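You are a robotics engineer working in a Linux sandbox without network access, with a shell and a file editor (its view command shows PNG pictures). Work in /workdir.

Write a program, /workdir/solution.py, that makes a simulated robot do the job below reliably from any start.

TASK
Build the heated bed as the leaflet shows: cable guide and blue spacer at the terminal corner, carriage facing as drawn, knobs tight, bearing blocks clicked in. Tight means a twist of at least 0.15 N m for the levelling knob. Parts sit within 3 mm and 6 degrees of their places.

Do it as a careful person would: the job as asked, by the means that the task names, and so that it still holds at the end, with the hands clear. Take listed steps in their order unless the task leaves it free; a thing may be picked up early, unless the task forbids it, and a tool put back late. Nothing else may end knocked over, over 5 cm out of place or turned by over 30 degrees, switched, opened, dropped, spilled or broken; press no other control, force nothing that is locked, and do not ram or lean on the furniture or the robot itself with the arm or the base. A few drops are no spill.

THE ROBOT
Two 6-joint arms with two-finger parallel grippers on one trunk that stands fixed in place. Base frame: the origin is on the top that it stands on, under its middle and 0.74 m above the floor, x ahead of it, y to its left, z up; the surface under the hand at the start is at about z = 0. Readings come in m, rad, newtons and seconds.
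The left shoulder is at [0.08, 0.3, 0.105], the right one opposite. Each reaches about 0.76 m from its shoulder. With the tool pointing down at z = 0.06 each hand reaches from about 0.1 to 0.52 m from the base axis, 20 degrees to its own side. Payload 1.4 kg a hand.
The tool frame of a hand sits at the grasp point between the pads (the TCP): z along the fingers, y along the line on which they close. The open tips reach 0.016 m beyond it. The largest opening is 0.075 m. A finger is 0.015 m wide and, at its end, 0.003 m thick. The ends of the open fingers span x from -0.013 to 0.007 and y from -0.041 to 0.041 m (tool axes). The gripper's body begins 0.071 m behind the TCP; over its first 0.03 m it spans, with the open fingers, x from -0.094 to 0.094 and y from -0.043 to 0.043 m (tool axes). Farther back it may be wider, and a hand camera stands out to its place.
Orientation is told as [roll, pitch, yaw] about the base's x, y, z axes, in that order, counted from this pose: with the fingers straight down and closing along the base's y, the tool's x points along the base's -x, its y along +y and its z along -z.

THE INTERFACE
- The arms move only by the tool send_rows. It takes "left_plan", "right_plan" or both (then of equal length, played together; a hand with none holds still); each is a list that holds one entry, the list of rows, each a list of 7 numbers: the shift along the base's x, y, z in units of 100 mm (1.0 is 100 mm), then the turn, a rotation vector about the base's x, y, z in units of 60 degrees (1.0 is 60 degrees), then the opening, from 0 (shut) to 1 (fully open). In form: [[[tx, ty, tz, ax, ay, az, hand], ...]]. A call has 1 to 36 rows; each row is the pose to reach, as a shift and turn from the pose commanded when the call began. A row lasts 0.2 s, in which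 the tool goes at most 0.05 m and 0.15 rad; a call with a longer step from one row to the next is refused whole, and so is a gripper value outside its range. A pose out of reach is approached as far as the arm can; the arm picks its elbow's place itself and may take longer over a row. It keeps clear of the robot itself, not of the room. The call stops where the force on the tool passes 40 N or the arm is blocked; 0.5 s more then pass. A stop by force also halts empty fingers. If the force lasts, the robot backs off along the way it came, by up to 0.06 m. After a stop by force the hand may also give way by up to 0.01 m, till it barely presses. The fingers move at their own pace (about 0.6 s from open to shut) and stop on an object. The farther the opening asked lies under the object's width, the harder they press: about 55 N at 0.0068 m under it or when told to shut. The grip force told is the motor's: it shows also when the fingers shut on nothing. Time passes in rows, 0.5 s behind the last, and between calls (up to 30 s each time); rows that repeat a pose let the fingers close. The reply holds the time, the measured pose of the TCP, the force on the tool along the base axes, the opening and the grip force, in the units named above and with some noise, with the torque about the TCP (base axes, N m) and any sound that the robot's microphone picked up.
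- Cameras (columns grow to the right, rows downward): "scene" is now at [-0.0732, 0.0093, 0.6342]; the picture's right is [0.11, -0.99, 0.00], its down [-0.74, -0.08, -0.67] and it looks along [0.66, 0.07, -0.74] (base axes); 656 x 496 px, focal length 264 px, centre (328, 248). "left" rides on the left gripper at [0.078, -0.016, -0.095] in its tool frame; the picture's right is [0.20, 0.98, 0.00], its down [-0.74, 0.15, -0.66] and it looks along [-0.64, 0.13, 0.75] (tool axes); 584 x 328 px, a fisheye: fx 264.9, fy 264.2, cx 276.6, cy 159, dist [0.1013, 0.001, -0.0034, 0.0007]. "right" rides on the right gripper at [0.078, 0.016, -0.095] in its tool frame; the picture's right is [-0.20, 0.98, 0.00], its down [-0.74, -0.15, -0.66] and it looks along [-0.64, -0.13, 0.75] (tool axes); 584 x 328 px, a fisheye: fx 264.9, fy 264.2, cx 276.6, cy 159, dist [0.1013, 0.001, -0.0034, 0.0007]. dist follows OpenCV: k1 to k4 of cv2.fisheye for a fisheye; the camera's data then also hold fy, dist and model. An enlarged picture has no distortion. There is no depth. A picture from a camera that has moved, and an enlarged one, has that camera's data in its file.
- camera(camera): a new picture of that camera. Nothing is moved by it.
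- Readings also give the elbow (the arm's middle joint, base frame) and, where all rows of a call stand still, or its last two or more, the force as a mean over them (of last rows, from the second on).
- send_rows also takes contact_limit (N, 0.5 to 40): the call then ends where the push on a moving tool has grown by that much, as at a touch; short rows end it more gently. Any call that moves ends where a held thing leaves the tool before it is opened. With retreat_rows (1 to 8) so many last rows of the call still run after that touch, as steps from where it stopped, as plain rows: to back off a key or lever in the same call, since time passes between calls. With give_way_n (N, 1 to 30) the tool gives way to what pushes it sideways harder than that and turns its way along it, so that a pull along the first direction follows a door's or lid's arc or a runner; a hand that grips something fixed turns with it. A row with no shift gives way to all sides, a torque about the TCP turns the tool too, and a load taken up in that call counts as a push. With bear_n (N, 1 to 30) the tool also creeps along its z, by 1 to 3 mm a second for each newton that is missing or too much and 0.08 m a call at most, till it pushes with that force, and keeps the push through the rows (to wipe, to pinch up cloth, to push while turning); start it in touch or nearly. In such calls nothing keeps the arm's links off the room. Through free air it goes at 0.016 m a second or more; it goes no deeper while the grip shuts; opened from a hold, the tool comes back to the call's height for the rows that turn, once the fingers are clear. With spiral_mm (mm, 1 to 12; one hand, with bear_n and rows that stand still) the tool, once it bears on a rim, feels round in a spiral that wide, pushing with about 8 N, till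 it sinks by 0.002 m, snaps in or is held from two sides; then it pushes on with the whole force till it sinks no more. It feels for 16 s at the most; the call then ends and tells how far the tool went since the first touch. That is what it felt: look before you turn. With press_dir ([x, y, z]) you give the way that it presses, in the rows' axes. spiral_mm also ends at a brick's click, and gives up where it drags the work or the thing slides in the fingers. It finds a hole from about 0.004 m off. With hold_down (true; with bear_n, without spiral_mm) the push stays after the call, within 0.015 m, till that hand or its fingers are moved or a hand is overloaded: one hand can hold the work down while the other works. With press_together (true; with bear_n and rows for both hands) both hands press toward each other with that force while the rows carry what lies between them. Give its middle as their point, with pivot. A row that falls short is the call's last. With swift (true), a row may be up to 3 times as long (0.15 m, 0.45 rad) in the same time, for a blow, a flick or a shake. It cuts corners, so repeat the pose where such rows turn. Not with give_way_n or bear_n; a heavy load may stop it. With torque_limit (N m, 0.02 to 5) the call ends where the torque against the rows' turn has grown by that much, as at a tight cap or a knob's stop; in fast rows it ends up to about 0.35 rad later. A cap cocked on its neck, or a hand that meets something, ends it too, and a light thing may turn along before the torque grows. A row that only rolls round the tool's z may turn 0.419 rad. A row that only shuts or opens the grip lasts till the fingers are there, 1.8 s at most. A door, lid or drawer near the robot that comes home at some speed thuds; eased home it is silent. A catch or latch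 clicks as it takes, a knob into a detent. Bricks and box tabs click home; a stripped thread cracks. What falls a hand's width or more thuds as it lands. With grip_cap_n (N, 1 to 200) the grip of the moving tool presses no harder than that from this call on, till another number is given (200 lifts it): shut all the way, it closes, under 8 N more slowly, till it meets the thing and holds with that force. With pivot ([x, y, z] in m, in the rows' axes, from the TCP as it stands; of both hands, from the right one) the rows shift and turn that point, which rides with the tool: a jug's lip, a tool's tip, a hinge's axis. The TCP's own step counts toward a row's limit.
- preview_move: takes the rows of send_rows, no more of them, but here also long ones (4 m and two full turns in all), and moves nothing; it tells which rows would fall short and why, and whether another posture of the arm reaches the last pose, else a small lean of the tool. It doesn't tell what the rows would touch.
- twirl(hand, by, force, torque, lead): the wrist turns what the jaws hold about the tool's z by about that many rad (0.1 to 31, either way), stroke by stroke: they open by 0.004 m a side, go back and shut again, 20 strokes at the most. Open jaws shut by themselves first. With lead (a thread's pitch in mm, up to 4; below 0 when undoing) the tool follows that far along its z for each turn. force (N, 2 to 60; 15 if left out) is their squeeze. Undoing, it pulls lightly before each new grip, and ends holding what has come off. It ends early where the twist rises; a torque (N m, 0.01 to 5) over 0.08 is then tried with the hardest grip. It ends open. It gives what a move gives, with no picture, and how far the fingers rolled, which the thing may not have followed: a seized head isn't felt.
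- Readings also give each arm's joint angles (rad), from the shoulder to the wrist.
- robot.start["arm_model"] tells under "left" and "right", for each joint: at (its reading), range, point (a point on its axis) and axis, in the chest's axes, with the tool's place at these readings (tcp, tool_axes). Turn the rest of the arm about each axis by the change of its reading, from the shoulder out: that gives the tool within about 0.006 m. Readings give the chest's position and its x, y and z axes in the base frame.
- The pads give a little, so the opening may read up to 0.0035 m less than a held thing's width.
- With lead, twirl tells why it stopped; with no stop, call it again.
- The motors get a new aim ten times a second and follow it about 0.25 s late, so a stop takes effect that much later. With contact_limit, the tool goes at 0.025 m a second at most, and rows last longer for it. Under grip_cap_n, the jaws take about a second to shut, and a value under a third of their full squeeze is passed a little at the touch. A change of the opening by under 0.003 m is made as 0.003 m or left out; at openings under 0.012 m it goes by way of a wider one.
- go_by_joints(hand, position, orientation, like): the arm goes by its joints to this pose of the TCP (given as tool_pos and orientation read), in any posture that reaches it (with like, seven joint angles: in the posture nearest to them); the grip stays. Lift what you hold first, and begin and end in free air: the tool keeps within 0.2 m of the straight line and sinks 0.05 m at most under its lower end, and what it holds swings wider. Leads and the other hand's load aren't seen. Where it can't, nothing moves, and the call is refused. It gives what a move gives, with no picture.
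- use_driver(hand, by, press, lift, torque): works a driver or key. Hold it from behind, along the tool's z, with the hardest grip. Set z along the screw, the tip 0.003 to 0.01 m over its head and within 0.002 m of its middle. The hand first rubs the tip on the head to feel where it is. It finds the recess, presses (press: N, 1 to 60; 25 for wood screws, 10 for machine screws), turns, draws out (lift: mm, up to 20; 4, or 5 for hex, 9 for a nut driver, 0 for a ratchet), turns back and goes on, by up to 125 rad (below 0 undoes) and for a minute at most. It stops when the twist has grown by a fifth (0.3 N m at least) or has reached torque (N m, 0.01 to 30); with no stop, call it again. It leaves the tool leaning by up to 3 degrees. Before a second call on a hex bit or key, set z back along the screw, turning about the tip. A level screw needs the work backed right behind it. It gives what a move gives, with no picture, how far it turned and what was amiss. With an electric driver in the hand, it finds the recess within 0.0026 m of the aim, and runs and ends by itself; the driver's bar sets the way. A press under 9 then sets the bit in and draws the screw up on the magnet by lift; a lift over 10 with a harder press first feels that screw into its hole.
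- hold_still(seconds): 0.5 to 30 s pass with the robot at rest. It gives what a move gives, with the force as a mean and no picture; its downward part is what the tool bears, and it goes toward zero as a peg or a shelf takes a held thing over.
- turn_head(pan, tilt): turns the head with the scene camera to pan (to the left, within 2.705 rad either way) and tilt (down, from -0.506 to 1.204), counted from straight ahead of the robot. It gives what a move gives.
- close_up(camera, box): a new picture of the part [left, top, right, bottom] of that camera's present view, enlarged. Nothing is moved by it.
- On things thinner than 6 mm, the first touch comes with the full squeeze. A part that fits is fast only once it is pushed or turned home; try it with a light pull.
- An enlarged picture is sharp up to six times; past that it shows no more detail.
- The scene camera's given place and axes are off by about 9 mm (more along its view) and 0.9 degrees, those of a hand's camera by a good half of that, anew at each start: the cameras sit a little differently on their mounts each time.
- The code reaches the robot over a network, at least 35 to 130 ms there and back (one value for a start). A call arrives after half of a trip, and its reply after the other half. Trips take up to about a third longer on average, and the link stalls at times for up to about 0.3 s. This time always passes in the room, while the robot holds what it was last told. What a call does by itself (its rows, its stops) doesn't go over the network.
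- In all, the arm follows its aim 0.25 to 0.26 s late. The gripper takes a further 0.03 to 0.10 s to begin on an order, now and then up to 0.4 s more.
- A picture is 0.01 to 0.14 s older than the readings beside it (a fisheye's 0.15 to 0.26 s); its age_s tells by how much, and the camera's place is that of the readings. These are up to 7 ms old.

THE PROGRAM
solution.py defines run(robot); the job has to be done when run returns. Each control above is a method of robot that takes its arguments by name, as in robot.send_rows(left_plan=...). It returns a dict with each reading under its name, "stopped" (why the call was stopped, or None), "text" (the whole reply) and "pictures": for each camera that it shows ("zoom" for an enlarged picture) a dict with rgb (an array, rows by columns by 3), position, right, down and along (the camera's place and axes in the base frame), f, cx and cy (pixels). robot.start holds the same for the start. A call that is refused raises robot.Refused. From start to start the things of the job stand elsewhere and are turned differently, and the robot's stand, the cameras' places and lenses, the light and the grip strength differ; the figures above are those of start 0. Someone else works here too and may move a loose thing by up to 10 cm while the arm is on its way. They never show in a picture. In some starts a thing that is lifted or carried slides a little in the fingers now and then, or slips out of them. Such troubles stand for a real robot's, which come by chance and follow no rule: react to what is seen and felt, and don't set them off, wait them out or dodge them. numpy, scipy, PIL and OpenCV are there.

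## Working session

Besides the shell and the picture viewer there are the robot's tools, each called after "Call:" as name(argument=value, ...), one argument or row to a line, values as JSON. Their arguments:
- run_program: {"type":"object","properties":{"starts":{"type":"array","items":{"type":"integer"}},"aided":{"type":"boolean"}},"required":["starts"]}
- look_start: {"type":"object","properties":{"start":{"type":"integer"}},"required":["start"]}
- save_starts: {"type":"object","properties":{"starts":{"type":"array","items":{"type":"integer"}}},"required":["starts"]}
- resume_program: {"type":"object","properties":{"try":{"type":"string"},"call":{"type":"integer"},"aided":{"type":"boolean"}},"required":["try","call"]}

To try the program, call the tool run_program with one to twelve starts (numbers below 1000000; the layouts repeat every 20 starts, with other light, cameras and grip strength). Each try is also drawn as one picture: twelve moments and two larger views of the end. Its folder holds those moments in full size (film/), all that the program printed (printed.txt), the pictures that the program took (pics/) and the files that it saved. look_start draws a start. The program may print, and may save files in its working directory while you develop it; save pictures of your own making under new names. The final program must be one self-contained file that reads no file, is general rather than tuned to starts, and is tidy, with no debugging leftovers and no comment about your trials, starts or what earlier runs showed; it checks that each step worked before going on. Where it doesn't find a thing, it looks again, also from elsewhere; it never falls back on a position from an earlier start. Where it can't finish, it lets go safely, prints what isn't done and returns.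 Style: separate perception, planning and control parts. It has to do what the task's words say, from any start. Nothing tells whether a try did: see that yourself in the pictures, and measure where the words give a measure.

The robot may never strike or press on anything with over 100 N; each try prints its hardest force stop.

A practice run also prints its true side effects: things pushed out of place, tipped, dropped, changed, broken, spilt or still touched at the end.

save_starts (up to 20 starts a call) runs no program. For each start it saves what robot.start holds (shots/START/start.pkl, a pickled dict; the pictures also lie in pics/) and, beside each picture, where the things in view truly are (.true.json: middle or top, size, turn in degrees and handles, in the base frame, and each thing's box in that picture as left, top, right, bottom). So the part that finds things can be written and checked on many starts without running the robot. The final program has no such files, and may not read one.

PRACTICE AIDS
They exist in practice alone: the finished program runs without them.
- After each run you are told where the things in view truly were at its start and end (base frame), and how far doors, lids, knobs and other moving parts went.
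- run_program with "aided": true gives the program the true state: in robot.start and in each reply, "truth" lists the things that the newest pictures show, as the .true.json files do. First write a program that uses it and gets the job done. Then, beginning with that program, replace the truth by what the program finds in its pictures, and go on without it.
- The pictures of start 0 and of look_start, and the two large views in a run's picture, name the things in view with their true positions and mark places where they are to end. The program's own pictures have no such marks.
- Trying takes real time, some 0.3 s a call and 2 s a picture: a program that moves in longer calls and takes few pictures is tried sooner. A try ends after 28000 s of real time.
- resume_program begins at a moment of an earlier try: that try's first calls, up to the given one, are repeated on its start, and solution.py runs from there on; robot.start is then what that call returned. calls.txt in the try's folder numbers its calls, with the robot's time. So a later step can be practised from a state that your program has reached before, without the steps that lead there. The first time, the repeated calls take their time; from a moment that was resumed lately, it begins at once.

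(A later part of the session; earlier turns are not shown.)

Call:
run_program(
  starts=[614,619,600,601,602,603,604,605,606,607,609,610],
  aided=false,
)

```text
start 614: the program ran to its end; ended at 1721 s after 1603 calls; force stops 0; side effects: none; picture: runs/066_start614/film.png
truly, at the start (base frame, m): heated bed middle [0.333, 0.039, 0.017], turned -16.0 degrees; cable guide middle [0.312, -0.164, 0.009], turned 113.0 degrees; short spacer middle [0.131, -0.265, 0.007], turned -172.0 degrees; tall spacer middle [0.113, -0.088, 0.009], turned -93.0 degrees; tall spacer middle [0.415, -0.15, 0.009], turned -59.0 degrees; tall spacer middle [0.219, -0.284, 0.009], turned 22.0 degrees; bed carriage middle [0.269, 0.34, 0.014], turned 23.0 degrees; levelling knob middle [0.31, -0.349, 0.007], turned -16.0 degrees; levelling knob middle [0.513, -0.049, 0.007], turned -3.0 degrees; levelling knob middle [0.375, -0.262, 0.007], turned -95.0 degrees; levelling knob middle [0.462, -0.422, 0.007], turned 98.0 degrees; bearing block middle [0.617, -0.171, 0.013], turned -42.0 degrees; bearing block middle [0.574, -0.275, 0.013], turned 155.0 degrees; bearing block middle [0.525, -0.352, 0.013], turned -30.0 degrees; leaflet middle [0.648, 0.094, 0.133], turned -90.0 degrees
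truly, at the end (base frame, m): heated bed middle [0.33, 0.036, 0.017], turned -18.0 degrees; bed carriage middle [0.33, 0.036, 0.036], turned -18.0 degrees; levelling knob middle [0.222, -0.018, 0.032], turned 3.0 degrees; levelling knob middle [0.275, 0.144, 0.032], turned 20.0 degrees; levelling knob middle [0.437, 0.091, 0.032], turned -93.0 degrees; levelling knob middle [0.384, -0.071, 0.032], turned 34.0 degrees; bearing block middle [0.288, 0.025, 0.039], turned -18.0 degrees; bearing block middle [0.364, 0.025, 0.039], turned 162.0 degrees; bearing block middle [0.303, 0.07, 0.039], turned -18.0 degrees; filament guide middle [0.285, -0.852, 0.045], turned -90.0 degrees; spool roller middle [0.285, -0.904, 0.02], turned 0.0 degrees
trouble: the blue spacer does not go on
trouble: the knob 3 does not go on
the heated bed is built

start 619: the program ran to its end; ended at 1365 s after 1251 calls; force stops 0; side effects: none; picture: runs/066_start619/film.png
truly, at the start (base frame, m): heated bed middle [0.289, 0.024, 0.017], turned -7.0 degrees; cable guide middle [0.072, -0.052, 0.009], turned -114.0 degrees; short spacer middle [0.193, -0.424, 0.007], turned -162.0 degrees; tall spacer middle [0.167, -0.21, 0.009], turned 164.0 degrees; tall spacer middle [0.355, -0.146, 0.009], turned -88.0 degrees; tall spacer middle [0.209, -0.131, 0.009], turned -129.0 degrees; bed carriage middle [0.349, 0.334, 0.014], turned 40.0 degrees; levelling knob middle [0.23, -0.303, 0.007], turned 176.0 degrees; levelling knob middle [0.379, -0.204, 0.007], turned -90.0 degrees; levelling knob middle [0.274, -0.157, 0.007], turned -90.0 degrees; levelling knob middle [0.473, -0.338, 0.007], turned -77.0 degrees; bearing block middle [0.468, -0.147, 0.013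], turned -56.0 degrees; bearing block middle [0.447, -0.271, 0.013], turned -120.0 degrees; bearing block middle [0.53, -0.297, 0.013], turned -26.0 degrees; leaflet middle [0.608, -0.031, 0.133], turned -88.0 degrees
truly, at the end (base frame, m): heated bed middle [0.286, 0.02, 0.017], turned -12.0 degrees; bed carriage middle [0.286, 0.02, 0.036], turned -12.0 degrees; levelling knob middle [0.185, -0.046, 0.032], turned -146.0 degrees; levelling knob middle [0.386, 0.086, 0.032], turned -111.0 degrees; levelling knob middle [0.219, 0.12, 0.032], turned -65.0 degrees; levelling knob middle [0.352, -0.08, 0.032], turned 10.0 degrees; bearing block middle [0.321, 0.012, 0.039], turned -12.0 degrees; bearing block middle [0.256, 0.05, 0.039], turned -11.0 degrees; bearing block middle [0.246, 0.003, 0.039], turned -11.0 degrees; filament guide middle [0.235, -0.902, 0.045], turned -90.0 degrees
trouble: the blue spacer is not seen where it was
trouble: the bearing block 3 sits beside its place
the heated bed is built

start 600: the program ran to its end; ended at 1646 s after 1444 calls; force stops 0; side effects: none; picture: runs/066_start600/film.png
truly, at the start (base frame, m): heated bed middle [0.337, 0.079, 0.017], turned -98.0 degrees; cable guide middle [0.261, -0.076, 0.009], turned -102.0 degrees; short spacer middle [0.184, -0.162, 0.007], turned -26.0 degrees; tall spacer middle [0.236, -0.205, 0.009], turned 34.0 degrees; tall spacer middle [0.212, -0.121, 0.009], turned -67.0 degrees; tall spacer middle [0.301, -0.198, 0.009], turned 10.0 degrees; bed carriage middle [0.301, 0.373, 0.014], turned 91.0 degrees; levelling knob middle [0.306, -0.289, 0.007], turned -72.0 degrees; levelling knob middle [0.456, -0.113, 0.007], turned -100.0 degrees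; levelling knob middle [0.389, -0.098, 0.007], turned -151.0 degrees; levelling knob middle [0.384, -0.204, 0.007], turned 29.0 degrees; bearing block middle [0.496, -0.182, 0.013], turned 165.0 degrees; bearing block middle [0.563, -0.173, 0.013], turned 79.0 degrees; bearing block middle [0.61, -0.293, 0.013], turned 43.0 degrees; leaflet middle [0.619, 0.09, 0.133], turned -90.0 degrees
truly, at the end (base frame, m): heated bed middle [0.343, 0.087, 0.017], turned -100.0 degrees; tall spacer middle [0.412, -0.012, 0.013], turned 35.0 degrees; bed carriage middle [0.343, 0.088, 0.036], turned -100.0 degrees; levelling knob middle [0.411, -0.012, 0.032], turned -25.0 degrees; levelling knob middle [0.442, 0.155, 0.032], turned -61.0 degrees; levelling knob middle [0.275, 0.185, 0.032], turned -168.0 degrees; levelling knob middle [0.244, 0.018, 0.032], turned -1.0 degrees; bearing block middle [0.326, 0.127, 0.039], turned -100.0 degrees; bearing block middle [0.373, 0.119, 0.039], turned -101.0 degrees; bearing block middle [0.337, 0.052, 0.039], turned 80.0 degrees; filament guide middle [0.235, -0.802, 0.045], turned -90.0 degrees; spool roller middle [0.235, -0.854, 0.02], turned 0.0 degrees; roller rest middle [0.235, -0.86, 0.011], turned -90.0 degrees; spool roller middle [0.235, -0.909, 0.02], turned 0.0 degrees; sample spool middle [0.39, -0.86, 0.075], turned -90.0 degrees; spool chock middle [0.39, -0.86, 0.013], turned -90.0 degrees
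trouble: the knob 2 does not go on
the heated bed is built

start 601: the program ran to its end; ended at 1332 s after 1179 calls; force stops 0; side effects: none; picture: runs/066_start601/film.png
truly, at the start (base frame, m): heated bed middle [0.351, 0.042, 0.017], turned -91.0 degrees; cable guide middle [0.174, -0.06, 0.009], turned 131.0 degrees; short spacer middle [0.171, -0.299, 0.007], turned 139.0 degrees; tall spacer middle [0.239, -0.185, 0.009], turned 155.0 degrees; tall spacer middle [0.283, -0.135, 0.009], turned 61.0 degrees; tall spacer middle [0.287, -0.188, 0.009], turned -64.0 degrees; bed carriage middle [0.304, 0.348, 0.014], turned 169.0 degrees; levelling knob middle [0.341, -0.371, 0.007], turned -175.0 degrees; levelling knob middle [0.454, -0.109, 0.007], turned 75.0 degrees; levelling knob middle [0.339, -0.168, 0.007], turned 5.0 degrees; levelling knob middle [0.529, -0.302, 0.007], turned -161.0 degrees; bearing block middle [0.535, -0.092, 0.013], turned -96.0 degrees; bearing block middle [0.446, -0.276, 0.013], turned -70.0 degrees; bearing block middle [0.541, -0.213, 0.013], turned 153.0 degrees; leaflet middle [0.671, 0.056, 0.133], turned -89.0 degrees
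truly, at the end (base frame, m): heated bed middle [0.353, 0.041, 0.017], turned -93.0 degrees; tall spacer middle [0.433, -0.048, 0.013], turned -79.0 degrees; bed carriage middle [0.353, 0.041, 0.036], turned -93.0 degrees; levelling knob middle [0.264, -0.04, 0.032], turned -140.0 degrees; levelling knob middle [0.271, 0.13, 0.032], turned 107.0 degrees; levelling knob middle [0.441, 0.122, 0.032], turned 32.0 degrees; levelling knob middle [0.434, -0.047, 0.032], turned 137.0 degrees; bearing block middle [0.351, 0.005, 0.039], turned -92.0 degrees; bearing block middle [0.331, 0.078, 0.039], turned 88.0 degrees; bearing block middle [0.378, 0.076, 0.039], turned -93.0 degrees; filament guide middle [0.285, -0.852, 0.045], turned -90.0 degrees; spool roller middle [0.285, -0.904, 0.02], turned 0.0 degrees
trouble: the left hand was stopped: stopped in row 4 (left hand): the held thing left the tool; the commanded pose is now the measured one
the heated bed is built

start 602: the program ran to its end; ended at 1386 s after 1127 calls; force stops 0; side effects: none; picture: runs/066_start602/film.png
truly, at the start (base frame, m): heated bed middle [0.296, 0.192, 0.017], turned -99.0 degrees; cable guide middle [0.162, -0.014, 0.009], turned 137.0 degrees; short spacer middle [0.116, -0.11, 0.007], turned -58.0 degrees; tall spacer middle [0.205, -0.108, 0.009], turned 39.0 degrees; tall spacer middle [0.224, -0.069, 0.009], turned 105.0 degrees; tall spacer middle [0.17, -0.067, 0.009], turned 162.0 degrees; bed carriage middle [0.261, 0.529, 0.014], turned 138.0 degrees; levelling knob middle [0.296, -0.262, 0.007], turned -8.0 degrees; levelling knob middle [0.275, 0.02, 0.007], turned -179.0 degrees; levelling knob middle [0.376, -0.134, 0.007], turned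 -96.0 degrees; levelling knob middle [0.347, -0.072, 0.007], turned -102.0 degrees; bearing block middle [0.368, 0.01, 0.013], turned 39.0 degrees; bearing block middle [0.546, -0.092, 0.013], turned -94.0 degrees; bearing block middle [0.474, -0.121, 0.013], turned 95.0 degrees; leaflet middle [0.578, 0.179, 0.133], turned -86.0 degrees
truly, at the end (base frame, m): heated bed middle [0.292, 0.196, 0.017], turned -100.0 degrees; tall spacer middle [0.36, 0.096, 0.013], turned 178.0 degrees; bed carriage middle [0.293, 0.196, 0.036], turned -101.0 degrees; levelling knob middle [0.361, 0.097, 0.032], turned 64.0 degrees; levelling knob middle [0.224, 0.295, 0.032], turned 157.0 degrees; levelling knob middle [0.193, 0.127, 0.032], turned -111.0 degrees; levelling knob middle [0.391, 0.264, 0.032], turned -97.0 degrees; bearing block middle [0.276, 0.236, 0.039], turned 79.0 degrees; bearing block middle [0.286, 0.161, 0.039], turned -100.0 degrees; bearing block middle [0.323, 0.227, 0.039], turned -101.0 degrees; filament guide middle [0.235, -0.752, 0.045], turned -90.0 degrees; spool roller middle [0.235, -0.804, 0.02], turned 0.0 degrees; roller rest middle [0.235, -0.81, 0.011], turned -90.0 degrees; spool roller middle [0.235, -0.859, 0.02], turned 0.0 degrees; sample spool middle [0.39, -0.81, 0.075], turned -90.0 degrees; spool chock middle [0.39, -0.81, 0.013], turned -90.0 degrees
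the heated bed is built

start 603: the program ran to its end; ended at 1493 s after 1250 calls; force stops 0; side effects: none; picture: runs/066_start603/film.png
truly, at the start (base frame, m): heated bed middle [0.28, 0.037, 0.017], turned -107.0 degrees; cable guide middle [0.238, -0.213, 0.009], turned 117.0 degrees; short spacer middle [0.243, -0.335, 0.007], turned -148.0 degrees; tall spacer middle [0.151, -0.205, 0.009], turned 132.0 degrees; tall spacer middle [0.333, -0.155, 0.009], turned -63.0 degrees; tall spacer middle [0.144, -0.162, 0.009], turned 30.0 degrees; bed carriage middle [0.267, 0.334, 0.014], turned 72.0 degrees; levelling knob middle [0.251, -0.452, 0.007], turned -79.0 degrees; levelling knob middle [0.326, -0.235, 0.007], turned 4.0 degrees; levelling knob middle [0.39, -0.24, 0.007], turned 38.0 degrees; levelling knob middle [0.312, -0.326, 0.007], turned -102.0 degrees; bearing block middle [0.462, -0.207, 0.013], turned -112.0 degrees; bearing block middle [0.486, -0.319, 0.013], turned -14.0 degrees; bearing block middle [0.555, -0.288, 0.013], turned 76.0 degrees; leaflet middle [0.591, 0.066, 0.133], turned -89.0 degrees
truly, at the end (base frame, m): heated bed middle [0.279, 0.039, 0.017], turned -107.0 degrees; bed carriage middle [0.279, 0.039, 0.036], turned -107.0 degrees; levelling knob middle [0.335, -0.067, 0.032], turned 29.0 degrees; levelling knob middle [0.385, 0.096, 0.032], turned -29.0 degrees; levelling knob middle [0.222, 0.146, 0.032], turned 89.0 degrees; levelling knob middle [0.173, -0.017, 0.032], turned -94.0 degrees; bearing block middle [0.313, 0.067, 0.039], turned -107.0 degrees; bearing block middle [0.267, 0.081, 0.039], turned 74.0 degrees; bearing block middle [0.269, 0.005, 0.039], turned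 74.0 degrees; filament guide middle [0.235, -0.902, 0.045], turned -90.0 degrees
trouble: the cable guide is not seen where it was
the heated bed is built

start 604: the program ran to its end; ended at 1304 s after 1151 calls; force stops 0; side effects: none; picture: runs/066_start604/film.png
truly, at the start (base frame, m): heated bed middle [0.287, -0.074, 0.017], turned 76.0 degrees; cable guide middle [0.275, -0.271, 0.009], turned -108.0 degrees; short spacer middle [0.326, -0.543, 0.007], turned 58.0 degrees; tall spacer middle [0.247, -0.385, 0.009], turned 117.0 degrees; tall spacer middle [0.344, -0.308, 0.009], turned -70.0 degrees; tall spacer middle [0.365, -0.346, 0.009], turned -19.0 degrees; bed carriage middle [0.375, 0.284, 0.014], turned 47.0 degrees; levelling knob middle [0.312, -0.431, 0.007], turned 25.0 degrees; levelling knob middle [0.462, -0.251, 0.007], turned -115.0 degrees; levelling knob middle [0.427, -0.322, 0.007], turned 115.0 degrees; bearing block middle [0.475, -0.166, 0.013], turned 54.0 degrees; bearing block middle [0.537, -0.237, 0.013], turned -77.0 degrees; bearing block middle [0.494, -0.346, 0.013], turned -99.0 degrees; leaflet middle [0.654, 0.013, 0.133], turned -86.0 degrees
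truly, at the end (base frame, m): heated bed middle [0.295, -0.079, 0.017], turned 71.0 degrees; cable guide middle [0.178, -0.129, 0.012], turned 71.0 degrees; bed carriage middle [0.296, -0.079, 0.036], turned 71.0 degrees; levelling knob middle [0.187, -0.132, 0.032], turned -6.0 degrees; levelling knob middle [0.243, 0.029, 0.032], turned -62.0 degrees; levelling knob middle [0.403, -0.027, 0.032], turned 108.0 degrees; levelling knob middle [0.348, -0.187, 0.032], turned -3.0 degrees; bearing block middle [0.308, -0.045, 0.039], turned 70.0 degrees; bearing block middle [0.307, -0.121, 0.039], turned -109.0 degrees; bearing block middle [0.261, -0.105, 0.039], turned -108.0 degrees
the heated bed is built

start 605: the program ran to its end; ended at 1935 s after 1964 calls; force stops 0; side effects: none; picture: runs/066_start605/film.png
truly, at the start (base frame, m): heated bed middle [0.315, 0.146, 0.017], turned -17.0 degrees; cable guide middle [0.24, -0.089, 0.009], turned -10.0 degrees; short spacer middle [0.17, -0.185, 0.007], turned -30.0 degrees; tall spacer middle [0.224, -0.017, 0.009], turned -47.0 degrees; tall spacer middle [0.353, -0.018, 0.009], turned 55.0 degrees; tall spacer middle [0.335, -0.12, 0.009], turned 3.0 degrees; bed carriage middle [0.227, 0.484, 0.014], turned -99.0 degrees; levelling knob middle [0.366, -0.255, 0.007], turned 138.0 degrees; levelling knob middle [0.45, -0.056, 0.007], turned 132.0 degrees; levelling knob middle [0.418, -0.125, 0.007], turned -91.0 degrees; levelling knob middle [0.297, -0.178, 0.007], turned -117.0 degrees; bearing block middle [0.537, -0.07, 0.013], turned 84.0 degrees; bearing block middle [0.529, -0.188, 0.013], turned -159.0 degrees; bearing block middle [0.512, -0.135, 0.013],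 turned 137.0 degrees; leaflet middle [0.63, 0.197, 0.133], turned -81.0 degrees
truly, at the end (base frame, m): heated bed middle [0.317, 0.149, 0.017], turned -16.0 degrees; tall spacer middle [0.421, 0.207, 0.013], turned 93.0 degrees; bed carriage middle [0.316, 0.149, 0.036], turned -16.0 degrees; levelling knob middle [0.375, 0.044, 0.032], turned -173.0 degrees; levelling knob middle [0.259, 0.254, 0.032], turned 60.0 degrees; levelling knob middle [0.211, 0.091, 0.032], turned -115.0 degrees; levelling knob middle [0.422, 0.207, 0.032], turned -85.0 degrees; bearing block middle [0.35, 0.139, 0.039], turned 164.0 degrees; bearing block middle [0.275, 0.136, 0.039], turned 163.0 degrees; bearing block middle [0.288, 0.182, 0.039], turned 164.0 degrees; spool roller middle [0.285, -0.804, 0.02], turned 0.0 degrees; roller rest middle [0.285, -0.81, 0.011], turned -90.0 degrees; spool roller middle [0.285, -0.859, 0.02], turned 0.0 degrees; sample spool middle [0.44, -0.81, 0.075], turned -90.0 degrees
trouble: the cable guide does not go on
trouble: the cable guide does not go on
trouble: the cable guide is turned askew
trouble: the orange spacer is not seen where it was
trouble: the orange spacer 3 does not go on
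trouble: the orange spacer 2 does not go on
the heated bed is built

start 606: the program ran to its end; ended at 1309 s after 1091 calls; force stops 0; side effects: none; picture: runs/066_start606/film.png
truly, at the start (base frame, m): heated bed middle [0.351, 0.022, 0.017], turned -6.0 degrees; cable guide middle [0.263, -0.214, 0.009], turned -114.0 degrees; short spacer middle [0.34, -0.367, 0.007], turned -54.0 degrees; tall spacer middle [0.053, -0.157, 0.009], turned -105.0 degrees; tall spacer middle [0.184, -0.093, 0.009], turned -92.0 degrees; tall spacer middle [0.345, -0.21, 0.009], turned -91.0 degrees; bed carriage middle [0.242, 0.346, 0.014], turned -98.0 degrees; levelling knob middle [0.386, -0.43, 0.007], turned -94.0 degrees; levelling knob middle [0.38, -0.146, 0.007], turned -79.0 degrees; levelling knob middle [0.271, -0.141, 0.007], turned -76.0 degrees; levelling knob middle [0.474, -0.3, 0.007], turned -66.0 degrees; bearing block middle [0.441, -0.165, 0.013], turned -110.0 degrees; bearing block middle [0.445, -0.217, 0.013], turned -22.0 degrees; bearing block middle [0.479, -0.367, 0.013], turned -74.0 degrees; leaflet middle [0.603, -0.003, 0.133], turned -92.0 degrees
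truly, at the end (base frame, m): heated bed middle [0.35, 0.015, 0.017], turned -7.0 degrees; bed carriage middle [0.349, 0.015, 0.036], turned -7.0 degrees; levelling knob middle [0.423, -0.08, 0.032], turned -136.0 degrees; levelling knob middle [0.445, 0.088, 0.032], turned -43.0 degrees; levelling knob middle [0.276, 0.11, 0.032], turned -117.0 degrees; levelling knob middle [0.255, -0.059, 0.032], turned -78.0 degrees; bearing block middle [0.317, 0.044, 0.039], turned -7.0 degrees; bearing block middle [0.385, 0.01, 0.039], turned -7.0 degrees; bearing block middle [0.311, -0.004, 0.039], turned -7.0 degrees; filament guide middle [0.235, -0.902, 0.045], turned -90.0 degrees
the heated bed is built

start 607: the program ran to its end; ended at 889 s after 823 calls; force stops 0; side effects: none; picture: runs/066_start607/film.png
truly, at the start (base frame, m): heated bed middle [0.296, 0.052, 0.017], turned -88.0 degrees; cable guide middle [0.276, -0.111, 0.009], turned 55.0 degrees; tall spacer middle [0.247, -0.196, 0.009], turned -38.0 degrees; tall spacer middle [0.29, -0.176, 0.009], turned -109.0 degrees; tall spacer middle [0.166, -0.202, 0.009], turned -53.0 degrees; bed carriage middle [0.416, 0.381, 0.014], turned 128.0 degrees; levelling knob middle [0.235, -0.402, 0.007], turned 72.0 degrees; levelling knob middle [0.472, -0.077, 0.007], turned 36.0 degrees; levelling knob middle [0.45, -0.235, 0.007], turned 43.0 degrees; levelling knob middle [0.364, -0.279, 0.007], turned -25.0 degrees; bearing block middle [0.473, -0.158, 0.013], turned -30.0 degrees; bearing block middle [0.456, -0.301, 0.013], turned 76.0 degrees; bearing block middle [0.608, -0.283, 0.013], turned -4.0 degrees; leaflet middle [0.628, 0.014, 0.133], turned -88.0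 degrees
truly, at the end (base frame, m): heated bed middle [0.296, 0.052, 0.017], turned -88.0 degrees; cable guide middle [0.387, 0.139, 0.013], turned -88.0 degrees; short spacer middle [0.13, -0.416, 0.007], turned -158.0 degrees; tall spacer middle [0.247, -0.196, 0.009], turned -38.0 degrees; tall spacer middle [0.29, -0.176, 0.009], turned -109.0 degrees; tall spacer middle [0.166, -0.202, 0.009], turned -53.0 degrees; bed carriage middle [0.416, 0.381, 0.014], turned 128.0 degrees; levelling knob middle [0.235, -0.402, 0.007], turned 72.0 degrees; levelling knob middle [0.472, -0.077, 0.007], turned 36.0 degrees; levelling knob middle [0.45, -0.235, 0.007], turned 43.0 degrees; levelling knob middle [0.364, -0.279, 0.007], turned -25.0 degrees; bearing block middle [0.473, -0.158, 0.013], turned -30.0 degrees; bearing block middle [0.456, -0.301, 0.013], turned 76.0 degrees; bearing block middle [0.608, -0.283, 0.013], turned -4.0 degrees; filament guide middle [0.285, -0.852, 0.045], turned -90.0 degrees; spool roller middle [0.285, -0.904, 0.02], turned 0.0 degrees
trouble: the blue spacer is not seen where it was
trouble: no blue spacer is to be seen
trouble: no blue spacer is to be seen
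trouble: no blue spacer is to be seen
trouble: no blue spacer is to be seen
trouble: no blue spacer is to be seen
trouble: no blue spacer is to be seen
trouble: no blue spacer is to be seen
trouble: no blue spacer is to be seen
trouble: no blue spacer is to be seen
trouble: no blue spacer is to be seen
trouble: no blue spacer is to be seen
not done: blue spacer, orange spacer 1, orange spacer 2, orange spacer 3, carriage, knob 1, knob 2, knob 3, knob 4, bearing block 1, bearing block 2, bearing block 3

start 609: the program ran to its end; ended at 1613 s after 1466 calls; force stops 0; side effects: none; picture: runs/066_start609/film.png
truly, at the start (base frame, m): heated bed middle [0.386, 0.05, 0.017], turned -80.0 degrees; cable guide middle [0.354, -0.176, 0.009], turned -21.0 degrees; short spacer middle [0.254, -0.258, 0.007], turned -115.0 degrees; tall spacer middle [0.184, -0.229, 0.009], turned -9.0 degrees; tall spacer middle [0.441, -0.118, 0.009], turned 100.0 degrees; tall spacer middle [0.329, -0.284, 0.009], turned 69.0 degrees; bed carriage middle [0.333, 0.353, 0.014], turned -91.0 degrees; levelling knob middle [0.318, -0.39, 0.007], turned -171.0 degrees; levelling knob middle [0.425, -0.171, 0.007], turned -34.0 degrees; levelling knob middle [0.404, -0.263, 0.007], turned 50.0 degrees; levelling knob middle [0.42, -0.334, 0.007], turned -173.0 degrees; bearing block middle [0.621, -0.143, 0.013], turned -174.0 degrees; bearing block middle [0.507, -0.236, 0.013], turned 171.0 degrees; bearing block middle [0.475, -0.409, 0.013], turned -65.0 degrees; leaflet middle [0.644, 0.11, 0.133], turned -95.0 degrees
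truly, at the end (base frame, m): heated bed middle [0.385, 0.047, 0.017], turned -88.0 degrees; tall spacer middle [0.475, -0.034, 0.013], turned 88.0 degrees; bed carriage middle [0.386, 0.048, 0.036], turned -88.0 degrees; levelling knob middle [0.304, -0.041, 0.032], turned -155.0 degrees; levelling knob middle [0.467, 0.136, 0.032], turned 11.0 degrees; levelling knob middle [0.297, 0.128, 0.032], turned 112.0 degrees; levelling knob middle [0.474, -0.034, 0.032], turned 176.0 degrees; bearing block middle [0.387, 0.012, 0.039], turned 93.0 degrees; bearing block middle [0.408, 0.085, 0.039], turned -88.0 degrees; bearing block middle [0.36, 0.083, 0.039], turned 92.0 degrees
the heated bed is built

start 610: the program ran to its end; ended at 1775 s after 1603 calls; force stops 0; side effects: none; picture: runs/066_start610/film.png
truly, at the start (base frame, m): heated bed middle [0.385, 0.072, 0.017], turned -80.0 degrees; cable guide middle [0.259, -0.091, 0.009], turned -74.0 degrees; short spacer middle [0.237, -0.237, 0.007], turned 178.0 degrees; tall spacer middle [0.277, -0.246, 0.009], turned -99.0 degrees; tall spacer middle [0.402, -0.087, 0.009], turned 15.0 degrees; tall spacer middle [0.349, -0.104, 0.009], turned -140.0 degrees; bed carriage middle [0.331, 0.381, 0.014], turned -64.0 degrees; levelling knob middle [0.216, -0.306, 0.007], turned -40.0 degrees; levelling knob middle [0.394, -0.168, 0.007], turned -8.0 degrees; levelling knob middle [0.465, -0.196, 0.007], turned 25.0 degrees; levelling knob middle [0.36, -0.312, 0.007], turned -48.0 degrees; bearing block middle [0.471, -0.117, 0.013], turned 93.0 degrees; bearing block middle [0.638, -0.231, 0.013], turned 103.0 degrees; bearing block middle [0.507, -0.289, 0.013], turned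 175.0 degrees; leaflet middle [0.669, 0.04, 0.133], turned -90.0 degrees
truly, at the end (base frame, m): heated bed middle [0.382, 0.077, 0.017], turned -83.0 degrees; tall spacer middle [0.477, 0.004, 0.013], turned 24.0 degrees; bed carriage middle [0.382, 0.077, 0.036], turned -83.0 degrees; levelling knob middle [0.308, -0.018, 0.032], turned 2.0 degrees; levelling knob middle [0.287, 0.15, 0.032], turned 22.0 degrees; levelling knob middle [0.455, 0.172, 0.032], turned 103.0 degrees; levelling knob middle [0.477, 0.004, 0.032], turned -86.0 degrees; bearing block middle [0.401, 0.116, 0.039], turned 97.0 degrees; bearing block middle [0.386, 0.041, 0.039], turned 97.0 degrees; bearing block middle [0.354, 0.11, 0.039], turned -84.0 degrees; filament guide middle [0.285, -0.852, 0.045], turned -90.0 degrees; spool roller middle [0.285, -0.904, 0.02], turned 0.0 degrees
trouble: the orange spacer 3 does not go on
the heated bed is built
```

```bash
cd /workdir && ls runs/066_start607 && ls runs/066_start607/pics | grep -c png && head -c 600 runs/066_start607/calls.txt && grep -n "close_up\|camera" runs/066_start607/calls.txt | sed -n 20,110p | cut -c1-110 | awk 'NR%1==0' | head -90; cat src/35_bench.py
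```

```text
calls.txt
film
film.png
pics
printed.txt
solution.py
552
1 2.8 s send_rows
2 5.7 s send_rows
3 6.8 s turn_head
4 6.9 s camera
5 7.4 s close_up
6 8.3 s close_up
7 8.5 s close_up
8 8.8 s close_up
9 9.1 s close_up
10 9.3 s close_up
11 9.7 s close_up
12 10.0 s close_up
13 10.3 s close_up
14 14.8 s send_rows
15 15.2 s close_up
16 15.6 s close_up
17 18.1 s send_rows
18 18.5 s close_up
19 18.9 s close_up
20 21.4 s send_rows
21 21.8 s close_up
22 22.2 s close_up
23 25.4 s send_rows
24 25.8 s close_up
25 26.1 s close_up
26 28.9 s send_rows
27 29.2 s close_up
28 29.7 s close_up
29 32.3 s send_rows
30 32.7 s close_up
31 33.1 s close_up
32 36.9 s send_rows
33 428:28 29.7 s close_up
30:30 32.7 s close_up
31:31 33.1 s close_up
34:34 42.9 s close_up
35:35 43.3 s close_up
37:37 46.4 s close_up
39:39 49.3 s close_up
40:40 49.7 s close_up
42:42 53.3 s close_up
43:43 53.8 s close_up
45:45 56.8 s close_up
46:46 57.2 s close_up
48:48 60.1 s close_up
49:49 60.5 s close_up
55:55 75.6 s close_up
56:56 76.0 s close_up
57:57 76.6 s close_up
62:62 80.7 s close_up
63:63 81.0 s close_up
68:68 90.3 s close_up
69:69 90.7 s close_up
84:84 113.5 s close_up
85:85 113.9 s close_up
86:86 114.5 s close_up
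95:95 121.1 s close_up
96:96 121.5 s close_up
101:101 129.1 s close_up
102:102 129.5 s close_up
103:103 129.9 s close_up
105:105 131.5 s close_up
106:106 131.9 s close_up
113:113 138.0 s close_up
114:114 138.4 s close_up
115:115 138.8 s close_up
117:117 140.7 s close_up
118:118 141.1 s close_up
119:119 141.6 s close_up
127:127 149.0 s close_up
128:128 149.4 s close_up
138:138 159.2 s close_up
139:139 159.6 s close_up
143:143 162.7 s close_up
144:144 163.1 s close_up
147:147 166.2 s camera
148:148 166.4 s close_up
149:149 166.7 s close_up
150:150 167.0 s close_up
151:151 167.3 s close_up
152:152 167.6 s close_up
153:153 167.9 s close_up
154:154 168.2 s close_up
156:156 170.2 s camera
157:157 170.4 s close_up
158:158 170.6 s close_up
159:159 171.0 s close_up
160:160 171.2 s close_up
161:161 171.5 s close_up
162:162 171.8 s close_up
163:163 172.0 s close_up
165:165 174.2 s camera
166:166 174.4 s close_up
167:167 174.7 s close_up
168:168 175.0 s close_up
169:169 175.3 s close_up
170:170 175.5 s close_up
171:171 175.8 s close_up
173:173 180.6 s close_up
175:175 183.8 s close_up
176:176 184.2 s close_up
179:179 193.7 s close_up
180:180 194.1 s close_up
182:182 197.6 s close_up
183:183 198.0 s close_up
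185:185 200.8 s close_up
187:187 203.4 s close_up
189:189 208.2 s close_up
190:190 208.6 s close_up
192:192 214.3 s close_up
195:195 216.6 s close_up
196:196 216.9 s close_up
199:199 221.4 s close_up
200:200 221.8 s close_up
201:201 222.2 s close_up
204:204 227.7 s camera
205:205 227.9 s close_up
206:206 228.2 s close_up
207:207 228.4 s close_up
208:208 228.7 s close_up
209:209 229.0 s close_up
210:210 229.3 s close_up


class Part:
    """A loose part and where it was last seen."""

    def __init__(self, shape, place):
        self.shape, self.pose = shape, place


class Slot:
    """The place of a part.  Its seat is in the bed's frame; entry is the height over it at which the part engages."""

    def __init__(self, name, shape, seat, entry):
        self.name, self.shape, self.seat, self.entry = name, shape, seat, entry
        self.pressed_home = False


def make_slots():
    """The leaflet's steps, each a list of slots that may be filled in any order."""
    def on_stud(name, shape, stud, height):
        return Slot(name, shape, pose(stud + height * UP), STUD_TOP - height)

    deck = BED_TOP + TALL_SPACER.height
    return [[on_stud("cable guide", GUIDE, STUDS[0], BED_TOP)],
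            [on_stud("blue spacer", SHORT_SPACER, STUDS[0], deck - SHORT_SPACER.height)],
            [on_stud(f"orange spacer {k}", TALL_SPACER, STUDS[k], BED_TOP) for k in (1, 2, 3)],
            [on_stud("carriage", CARRIAGE, np.zeros(3), deck)],
            [on_stud(f"knob {k + 1}", KNOB, STUDS[k], deck + 3 * MM) for k in range(4)],
            [Slot(f"bearing block {k + 1}", BLOCK, pose(POCKETS[k] + deck * UP), POCKET_DEPTH) for k in range(3)]]


class Bench:
    """What is known of the things on the table; mounted has the slots that hold, or may hold, their part."""

    def __init__(self):
        self.bed = self.leaflet = None
        self.steps, self.loose, self.mounted = make_slots(), [], set()

    def parts(self, shape):
        return [part for part in self.loose if part.shape.upright is shape]

    def missing(self, shape):
        """How many parts of a shape are neither mounted nor known to lie about."""
        empty = sum(slot.shape is shape and slot not in self.mounted for step in self.steps for slot in step)
        return max(0, empty - len(self.parts(shape)))

    def complete(self):
        return not any(map(self.missing, SMALL_SHAPES + (CARRIAGE,)))

    def is_mounted(self, shape, place):
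        """Whether a part seen at a place is one that sits in a slot."""
        return any(ground_gap(place @ pose(shape.centre), self.bed @ slot.seat @ pose(slot.shape.centre))
                   < 0.7 * shape.radius for slot in self.mounted if slot.shape is shape.upright)

    def mounted_solids(self, bed, *without):
        return [solid for slot in self.mounted if slot not in without
                for solid in placed(slot.shape.rough, bed @ slot.seat)]

    def solids(self, *without):
        """The rough solids of everything on the table but some loose parts, or the parts in some slots."""
        solids = placed(BED.rough, self.bed) + self.mounted_solids(self.bed, *without)
        if self.leaflet is not None:
            solids.append(LEAFLET.moved(self.leaflet))
        return solids + [solid for part in self.loose if part not in without
                         for solid in placed(part.shape.rough, part.pose)]

    def beside(self, shape, place, without):
        """The solids that may hide a shape at a place: those near by, but for its own and any that run through it."""
        return [solid for solid in self.solids(without) if 0 < solid.distance(apply(place, shape.centre)) < 0.15]

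    def in_sight(self, eye, points):
        """Whether the eye sees the bench at these points, and not a drawing on the leaflet."""
        if self.leaflet is None:
            return on_bench(points)
        return on_bench(points) & ~LEAFLET.moved(self.leaflet).hides(eye, points, 6 * MM)

    def floors(self):
        """The slabs on which a dropped part may come to rest, the highest first."""
        slabs = placed(BED.rough[:2], self.bed)
        for place in ([part.pose for part in self.parts(CARRIAGE)]
                      + [self.bed @ slot.seat for slot in self.mounted if slot.shape is CARRIAGE]):
            slabs += placed(CARRIAGE.rough[:3], place)
        return sorted(slabs, key=lambda slab: -slab.centre[2])

    def floor_under(self, shape, eye, sight):
        """The height on which a part rests that is seen along a sight line, or None if no loose one can be there."""
        for slot in self.mounted:
            aside = np.cross(apply(self.bed @ slot.seat, shape.centre) - eye, unit(sight(0.0) - eye))
            if slot.shape is shape and np.linalg.norm(aside) < shape.radius:
                return None
        for slab in self.floors():
            top = slab.corners[:, 2].max()
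            if slab.distance(np.r_[sight(top + shape.centre[2])[:2], slab.centre[2]]) < 0:
                return top
        return 0.0 if self.in_sight(eye, sight(shape.centre[2])[None])[0] else None

    def update(self, picture, camera, blockers):
        """Brings the list of small loose parts up to date with a picture; returns the parts that it shows."""
        to_camera = invert(camera)
        fixed = placed(BED.raised[1:] + self.mounted_solids(np.eye(4)), to_camera @ self.bed)
        blockers = blockers + [solid for solid in fixed if solid.radius < 0.04]
        hidden = picture.cover(blockers) > 0
        shown = []
        for sighting in find_small_parts(picture, camera, blockers, self.floor_under):
            near = [part for part in self.parts(sighting.shape.upright)
                    if part not in shown and ground_gap(part.pose, sighting.pose) < 0.03]
            if not near:
                near = [Part(sighting.shape, sighting.pose)]
                self.loose += near
            shown.append(min(near, key=lambda part: ground_gap(part.pose, sighting.pose)))
            if picture.shows(apply(to_camera @ sighting.pose, sighting.shape.hull.corners)).all():
                shown[-1].shape, shown[-1].pose = sighting.shape, sighting.pose
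        unexplained = picture.cover([part.shape.hull.moved(to_camera @ part.pose) for part in shown]) == 0
        for part in [part for part in self.loose if part not in shown and part.shape.colour]:
            hull = part.shape.hull.moved(to_camera @ part.pose)
            area = picture.cover([hull]) > 0
            if picture.shows(hull.corners).all() and area.sum() > 80 and hidden[area].mean() < 0.3:
                if (part.shape.colour(picture.rgb[area]) * unexplained[area]).mean() < 0.1:
                    self.loose.remove(part)
        return shown
```

View /workdir/runs/066_start607/film.png

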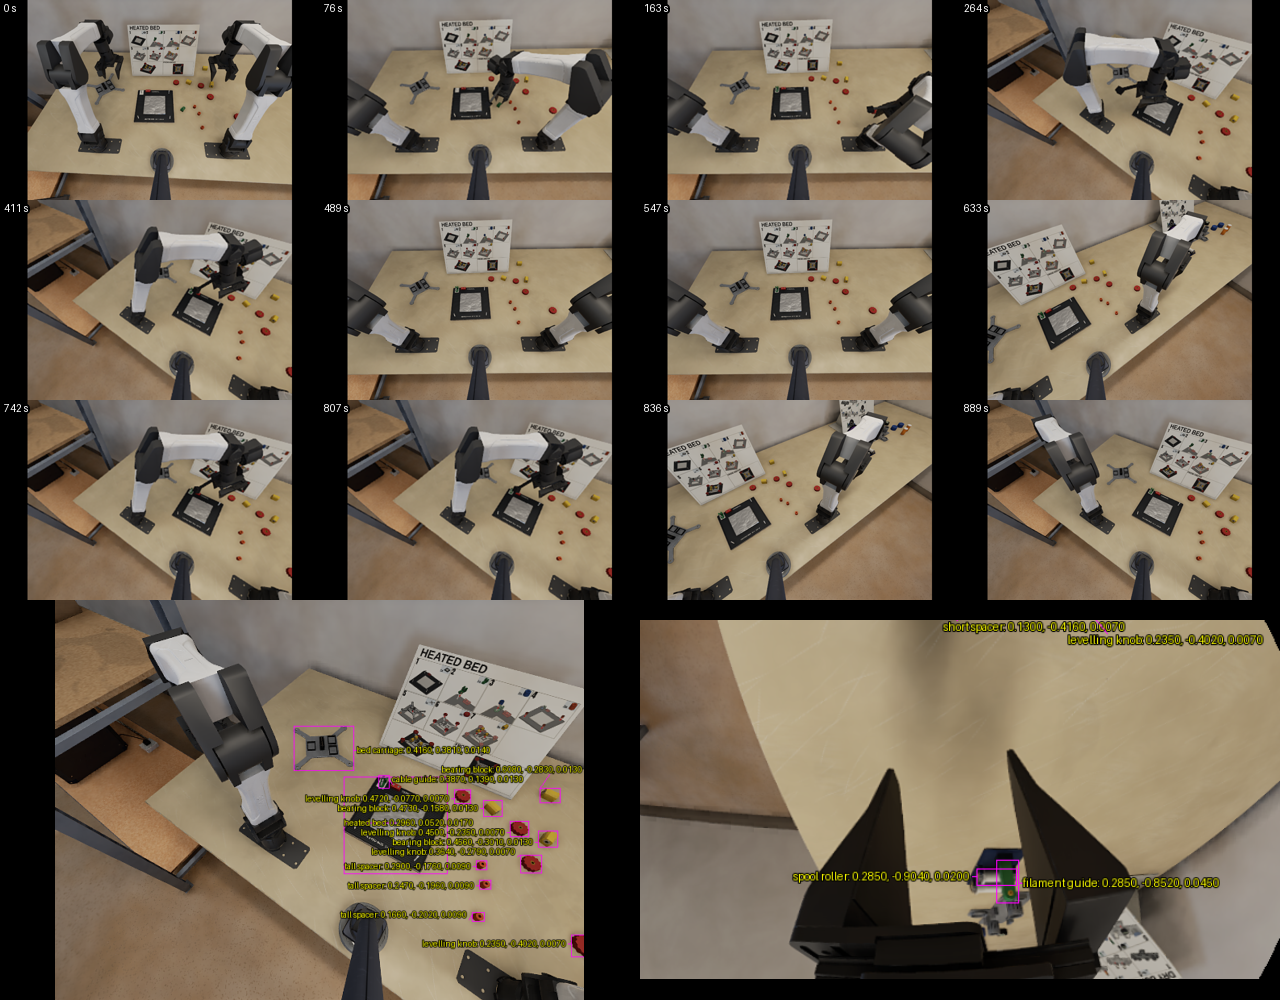

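```bash
cd /workdir && ls runs/066_start607/pics | grep png | sed -n 50,125p | tr '\n' ' '; sed -n 128,190p runs/066_start607/calls.txt | tr '\n' ';'; cat runs/066_start607/pics/$(ls runs/066_start607/pics | grep json | sed -n 60p) | head -c 600; cat dev/mont.py; cat src/30_find.py | sed -n 1,260p
```

```text
121_zoom.png 122_zoom.png 124_zoom.png 125_zoom.png 133_zoom.png 134_zoom.png 135_zoom.png 137_zoom.png 138_zoom.png 139_zoom.png 148_zoom.png 149_zoom.png 160_zoom.png 161_zoom.png 165_zoom.png 166_zoom.png 170_scene.png 171_zoom.png 172_zoom.png 173_zoom.png 174_zoom.png 175_zoom.png 176_zoom.png 177_zoom.png 179_scene.png 180_zoom.png 181_zoom.png 182_zoom.png 183_zoom.png 184_zoom.png 185_zoom.png 186_zoom.png 188_scene.png 189_zoom.png 190_zoom.png 191_zoom.png 192_zoom.png 193_zoom.png 194_zoom.png 196_zoom.png 198_zoom.png 200_zoom.png 203_zoom.png 205_zoom.png 207_zoom.png 208_zoom.png 210_zoom.png 212_zoom.png 215_zoom.png 216_zoom.png 218_zoom.png 221_zoom.png 222_zoom.png 226_zoom.png 227_zoom.png 228_zoom.png 231_scene.png 232_zoom.png 233_zoom.png 234_zoom.png 235_zoom.png 236_zoom.png 237_zoom.png 238_zoom.png 240_scene.png 241_zoom.png 242_zoom.png 243_zoom.png 244_zoom.png 245_zoom.png 246_zoom.png 248_scene.png 249_zoom.png 250_zoom.png 251_zoom.png 252_zoom.png 128 149.4 s close_up;129 154.8 s send_rows;130 155.0 s preview_move;131 155.1 s preview_move;132 155.3 s preview_move;133 155.4 s preview_move;134 155.8 s preview_move;135 155.9 s preview_move;136 157.7 s send_rows;137 158.8 s send_rows;138 159.2 s close_up;139 159.6 s close_up;140 160.6 s send_rows;141 161.4 s send_rows;142 162.3 s send_rows;143 162.7 s close_up;144 163.1 s close_up;145 165.0 s send_rows;146 166.1 s turn_head;147 166.2 s camera;148 166.4 s close_up;149 166.7 s close_up;150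 167.0 s close_up;151 167.3 s close_up;152 167.6 s close_up;153 167.9 s close_up;154 168.2 s close_up;155 170.0 s turn_head;156 170.2 s camera;157 170.4 s close_up;158 170.6 s close_up;159 171.0 s close_up;160 171.2 s close_up;161 171.5 s close_up;162 171.8 s close_up;163 172.0 s close_up;164 174.1 s turn_head;165 174.2 s camera;166 174.4 s close_up;167 174.7 s close_up;168 175.0 s close_up;169 175.3 s close_up;170 175.5 s close_up;171 175.8 s close_up;172 180.2 s send_rows;173 180.6 s close_up;174 183.4 s send_rows;175 183.8 s close_up;176 184.2 s close_up;177 189.1 s send_rows;178 193.3 s send_rows;179 193.7 s close_up;180 194.1 s close_up;181 197.2 s send_rows;182 197.6 s close_up;183 198.0 s close_up;184 200.4 s send_rows;185 200.8 s close_up;186 203.1 s send_rows;187 203.4 s close_up;188 207.8 s send_rows;189 208.2 s close_up;190 208.6 s close_up;{"position": [0.3117, 0.1196, 0.152], "right": [-0.2715, 0.9616, -0.0412], "down": [0.653, 0.2154, 0.7261], "along": [0.707, 0.1702, -0.6863], "f": 280.4, "cx": 285.2, "cy": 337.2, "age_s": 0.185}import sys,numpy as np
from PIL import Image
def mont(ims,cols,size=None,out='/workdir/pics/m.png'):
    ims=[Image.open(i).convert('RGB') if isinstance(i,str) else Image.fromarray(i) for i in ims]
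    if size: ims=[i.resize((size,int(i.size[1]*size/i.size[0])),Image.LANCZOS) for i in ims]
    w=max(i.size[0] for i in ims);h=max(i.size[1] for i in ims)
    W=Image.new('RGB',(w*cols,h*((len(ims)+cols-1)//cols)))
    for k,i in enumerate(ims): W.paste(i,(k%cols*w,k//cols*h))
    W.save(out)
if __name__=='__main__': mont(sys.argv[3:],int(sys.argv[1]),int(sys.argv[2]))


Sighting = namedtuple("Sighting", "shape pose overlap")
BENCH_ZONE = np.array([[-0.06, -0.68], [0.74, 0.64]])
CELL = 4 * MM


def on_bench(points):
    return ((points[..., :2] > BENCH_ZONE[0]) & (points[..., :2] < BENCH_ZONE[1])).all(-1)


def bench_grid():
    x, y = np.meshgrid(*(np.arange(low, high, CELL) for low, high in BENCH_ZONE.T), indexing="ij")
    return np.stack([x, y, np.full_like(x, 2 * MM)], -1)


def surface_map(picture, camera, blockers):
    """The bench from above: for each cell, whether it is black, pale or bare table (1), not so (-1) or unseen (0)."""
    points = apply(invert(camera), bench_grid())
    pixels = np.clip(picture.pixels(points), 0, picture.size - 1)
    columns, rows = np.moveaxis(pixels.astype(int), -1, 0)
    seen = picture.shows(points) & (picture.cover(blockers)[rows, columns] == 0) & (points[..., 2] < picture.f * 0.004)
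    rgb = picture.colours(pixels)
    warm = ramp(warmth(rgb), 0.12, 0.2)
    bare = rgb.mean(-1)[seen & (warm > 0.5)]
    black = ramp(rgb.mean(-1) / (np.median(bare) if len(bare) else 170), 0.42, 0.3)
    classes = np.stack([black, (1 - black) * (1 - warm), (1 - black) * warm])
    return ((2 * classes - 1) * seen).astype(np.float32)


def bed_plan(x, y):
    side = np.maximum(abs(x), abs(y))
    return [(side > 0.068) & (side < 0.106), 0.5 * (side < 0.058), (side > 0.114) & (side < 0.135)]


def plan_gap(solids, x, y):
    """How far points of a plan lie outside the solids' footprints."""
    return np.min([solid.distance(np.stack([x, y, np.full_like(x, solid.centre[2])], -1)) for solid in solids], axis=0)


def carriage_plan(x, y):
    gap = plan_gap(CARRIAGE.plate, x, y)
    return [0 * x, 0 * x, ((gap > 4 * MM) & (gap < 20 * MM)) * 0.6 - (gap < 0)]


def fallen_carriage_plan(x, y):
    """The carriage told by its black frames and clamp alone, whatever it lies on."""
    walls = plan_gap(CARRIAGE.frames, x, y)
    black = (walls > -2.9 * MM) & (walls < 2 * MM) | (plan_gap([CARRIAGE.clamp], x, y) < 1.5 * MM)
    return [np.where(black, 2.0, -1.0 * (plan_gap(CARRIAGE.plate, x, y) < 0)), 0 * x, 0 * x]


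def leaflet_plan(x, y):
    sheet = (abs(y) < 0.213) & (x > 0) & (x < 0.02)
    return [0 * x, sheet, (abs(y) < 0.26) & (abs(x) < 0.02) & ~sheet]


def match_plan(surfaces, plan, radius, yaws):
    """The pose at which a plan view fits the surface map best, and the share of it that does."""
    steps = np.arange(-int(radius / CELL), int(radius / CELL) + 1) * CELL
    x, y = np.meshgrid(steps, steps, indexing="ij")
    best = (-np.inf, None)
    for yaw in yaws:
        kernels = np.array(plan(x * np.cos(yaw) + y * np.sin(yaw), y * np.cos(yaw) - x * np.sin(yaw)), np.float32)
        scores = sum(cv2.filter2D(surface, -1, kernel, borderType=cv2.BORDER_CONSTANT)
                     for surface, kernel in zip(surfaces, kernels) if kernel.any()) / abs(kernels).sum()
        if scores.max() > best[0]:
            cell = np.unravel_index(scores.argmax(), scores.shape)
            best = (scores.max(), pose([*(BENCH_ZONE[0] + CELL * np.array(cell)), 0], yaw))
    return best[1], best[0]


def terminal_shown(picture, bed):
    """How red the picture is where a bed of the camera's frame has its terminal."""
    top = apply(bed, np.array([[(x, y, 12) for x in range(-58, -32, 4) for y in (96, 106)]]) * MM)
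    return (RED(picture.colours(picture.pixels(top))) * picture.shows(top)).mean()


def fit_flat(shape, picture, guess, blockers, leeway):
    """Fits the bed or the carriage from a guess in the camera's frame that may be a centimetre off."""
    reach = int(np.clip(12 * MM * picture.f / np.linalg.norm(guess[:3, 3]), 9, 40))
    return fit_pose([picture], guess, shape.outline, blockers, leeway, (reach, reach, max(6, reach // 2), 5, 3, 3))


def find_flat(shape, picture, camera, blockers, leeway, yaw=None):
    """Searches a picture for the bed or the carriage; returns its fit in the camera's frame, or None.

    Which way it faces is told from the picture, unless its yaw is roughly known.
    """
    plan = bed_plan if shape is BED else carriage_plan
    rough, share = match_plan(surface_map(picture, camera, blockers), plan, 0.19, np.arange(0, 90, 5) * DEG)
    if share < 0.15:
        return None
    guesses = [rough @ pose(yaw=quarter * 90 * DEG) for quarter in range(4)]
    fits = [fit_flat(shape, picture, invert(camera) @ guess, blockers, leeway)
            for guess in guesses if yaw is None or abs(wrap(yaw_of(guess) - yaw)) <= 45 * DEG]
    merits = np.array([terminal_shown(picture, fit.pose) if shape is BED else fit.support for fit in fits])
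    best = fits[merits.argmax()]
    clear = np.count_nonzero(merits > merits.max() - (0.3 if shape is BED else 0.06)) == 1
    return best if clear and best.support > 0.55 and best.count > 60 else None


def find_fallen_carriage(picture, camera, blockers, bed):
    """The fit in the camera's frame of a carriage that lies across the bed, or None."""
    fits = []
    for height in (8 * MM, 20 * MM):
        surfaces = surface_map(picture, raised(camera, -height), blockers)
        surfaces *= np.linalg.norm(bench_grid() - bed[:3, 3], axis=-1) < 0.3
        rough = raised(match_plan(surfaces, fallen_carriage_plan, 0.14, np.arange(0, 360, 6) * DEG)[0], height)
        fits.append(fit_flat(CARRIAGE, picture, invert(camera) @ rough, blockers, leeway(10, 8, 5, 5)))
    best = max(fits, key=lambda fit: fit.support)
    return best if best.support > 0.55 and best.count > 60 else None


def find_leaflet(surfaces):
    """The middle of the leaflet's lower edge, with x pointing behind it, or None."""
    place, share = match_plan(surfaces, leaflet_plan, 0.28, np.arange(-40, 41, 2) * DEG)
    return place if share > 0.4 else None


def match_blob(picture, camera, shape, blob, unknown, floor):
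    """The pose on a floor in which a shape's silhouette overlaps a blob of pixels best."""
    rows, columns = np.nonzero(blob)
    middle = np.array([columns.mean(), rows.mean()])
    to_camera = invert(camera)
    span = int(1.5 * shape.radius * picture.f / apply(to_camera, picture.ground_point(camera, middle, 0.01))[2]) + 4
    window = picture.window(middle, span)
    blob, known, corner = blob[window.area], ~unknown[window.area], window.corner
    best = Sighting(shape, None, 0.0)
    for yaw in np.arange(0, shape.period or DEG, 15 * DEG):
        stance = pose(floor * UP, yaw)
        centre, aim = apply(stance, shape.centre), middle.copy()
        for _ in range(3):
            place = pose(picture.ground_point(camera, aim, centre[2]) - centre) @ stance
            whole = window.cover(placed(shape.fillers + shape.solids, to_camera @ place)) > 0
            rows, columns = np.nonzero(whole & known)
            if len(rows) < 0.45 * whole.sum() or not len(rows):
                break
            overlap = (whole & blob).sum() / ((whole & known) | blob).sum()
            if overlap > best.overlap:
                best = Sighting(shape, place, overlap)
            aim += middle - corner - [columns.mean(), rows.mean()]
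    return best


def coloured(picture, shape):
    """The pixels of a shape's colour, and the gaps between them that are too dark to have any."""
    mask = shape.colour(picture.rgb) > 0.5
    bridged = cv2.morphologyEx(mask.astype(np.uint8), cv2.MORPH_CLOSE, np.ones((13, 13), np.uint8))
    return mask | (bridged > 0) & (picture.rgb.max(-1) < 24)


def find_small_parts(picture, camera, blockers, floor_under, kinds=SMALL_KINDS):
    """Sightings of small parts; each kind is a list of the shapes in which one may lie, the likeliest first.

    floor_under(shape, eye, sight) gives the height of what a part rests on that
    is seen along a sight line (a function of height), or None where none can be.
    """
    unknown = cv2.dilate(picture.cover(blockers), np.ones((5, 5), np.uint8)) > 0
    sightings = []
    for kind in kinds:
        shape = kind[0].upright
        mask = (coloured(picture, shape) & ~unknown).astype(np.uint8)
        count, labels, boxes, middles = cv2.connectedComponentsWithStats(mask)
        for label in range(1, count):
            sight = partial(picture.ground_point, camera, middles[label])
            radius = shape.radius * picture.f / np.linalg.norm(sight(shape.centre[2]) - camera[:3, 3])
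            if radius < 4 or boxes[label, cv2.CC_STAT_AREA] < 0.3 * radius ** 2:
                continue
            floor = floor_under(shape, camera[:3, 3], sight)
            if floor is None:
                continue
            blob = np.zeros(mask.shape, np.uint8)
            contours = cv2.findContours((labels == label).astype(np.uint8), cv2.RETR_EXTERNAL, cv2.CHAIN_APPROX_SIMPLE)
            blob = cv2.drawContours(blob, contours[0], -1, 1, cv2.FILLED) > 0
            for lying in kind:
                sighting = match_blob(picture, camera, lying, blob, unknown, floor)
                if sighting.overlap > (0.5 if lying is shape else 0.65):
                    sightings.append(sighting)
                    unknown = unknown | blob
                    break
    return sightings
```

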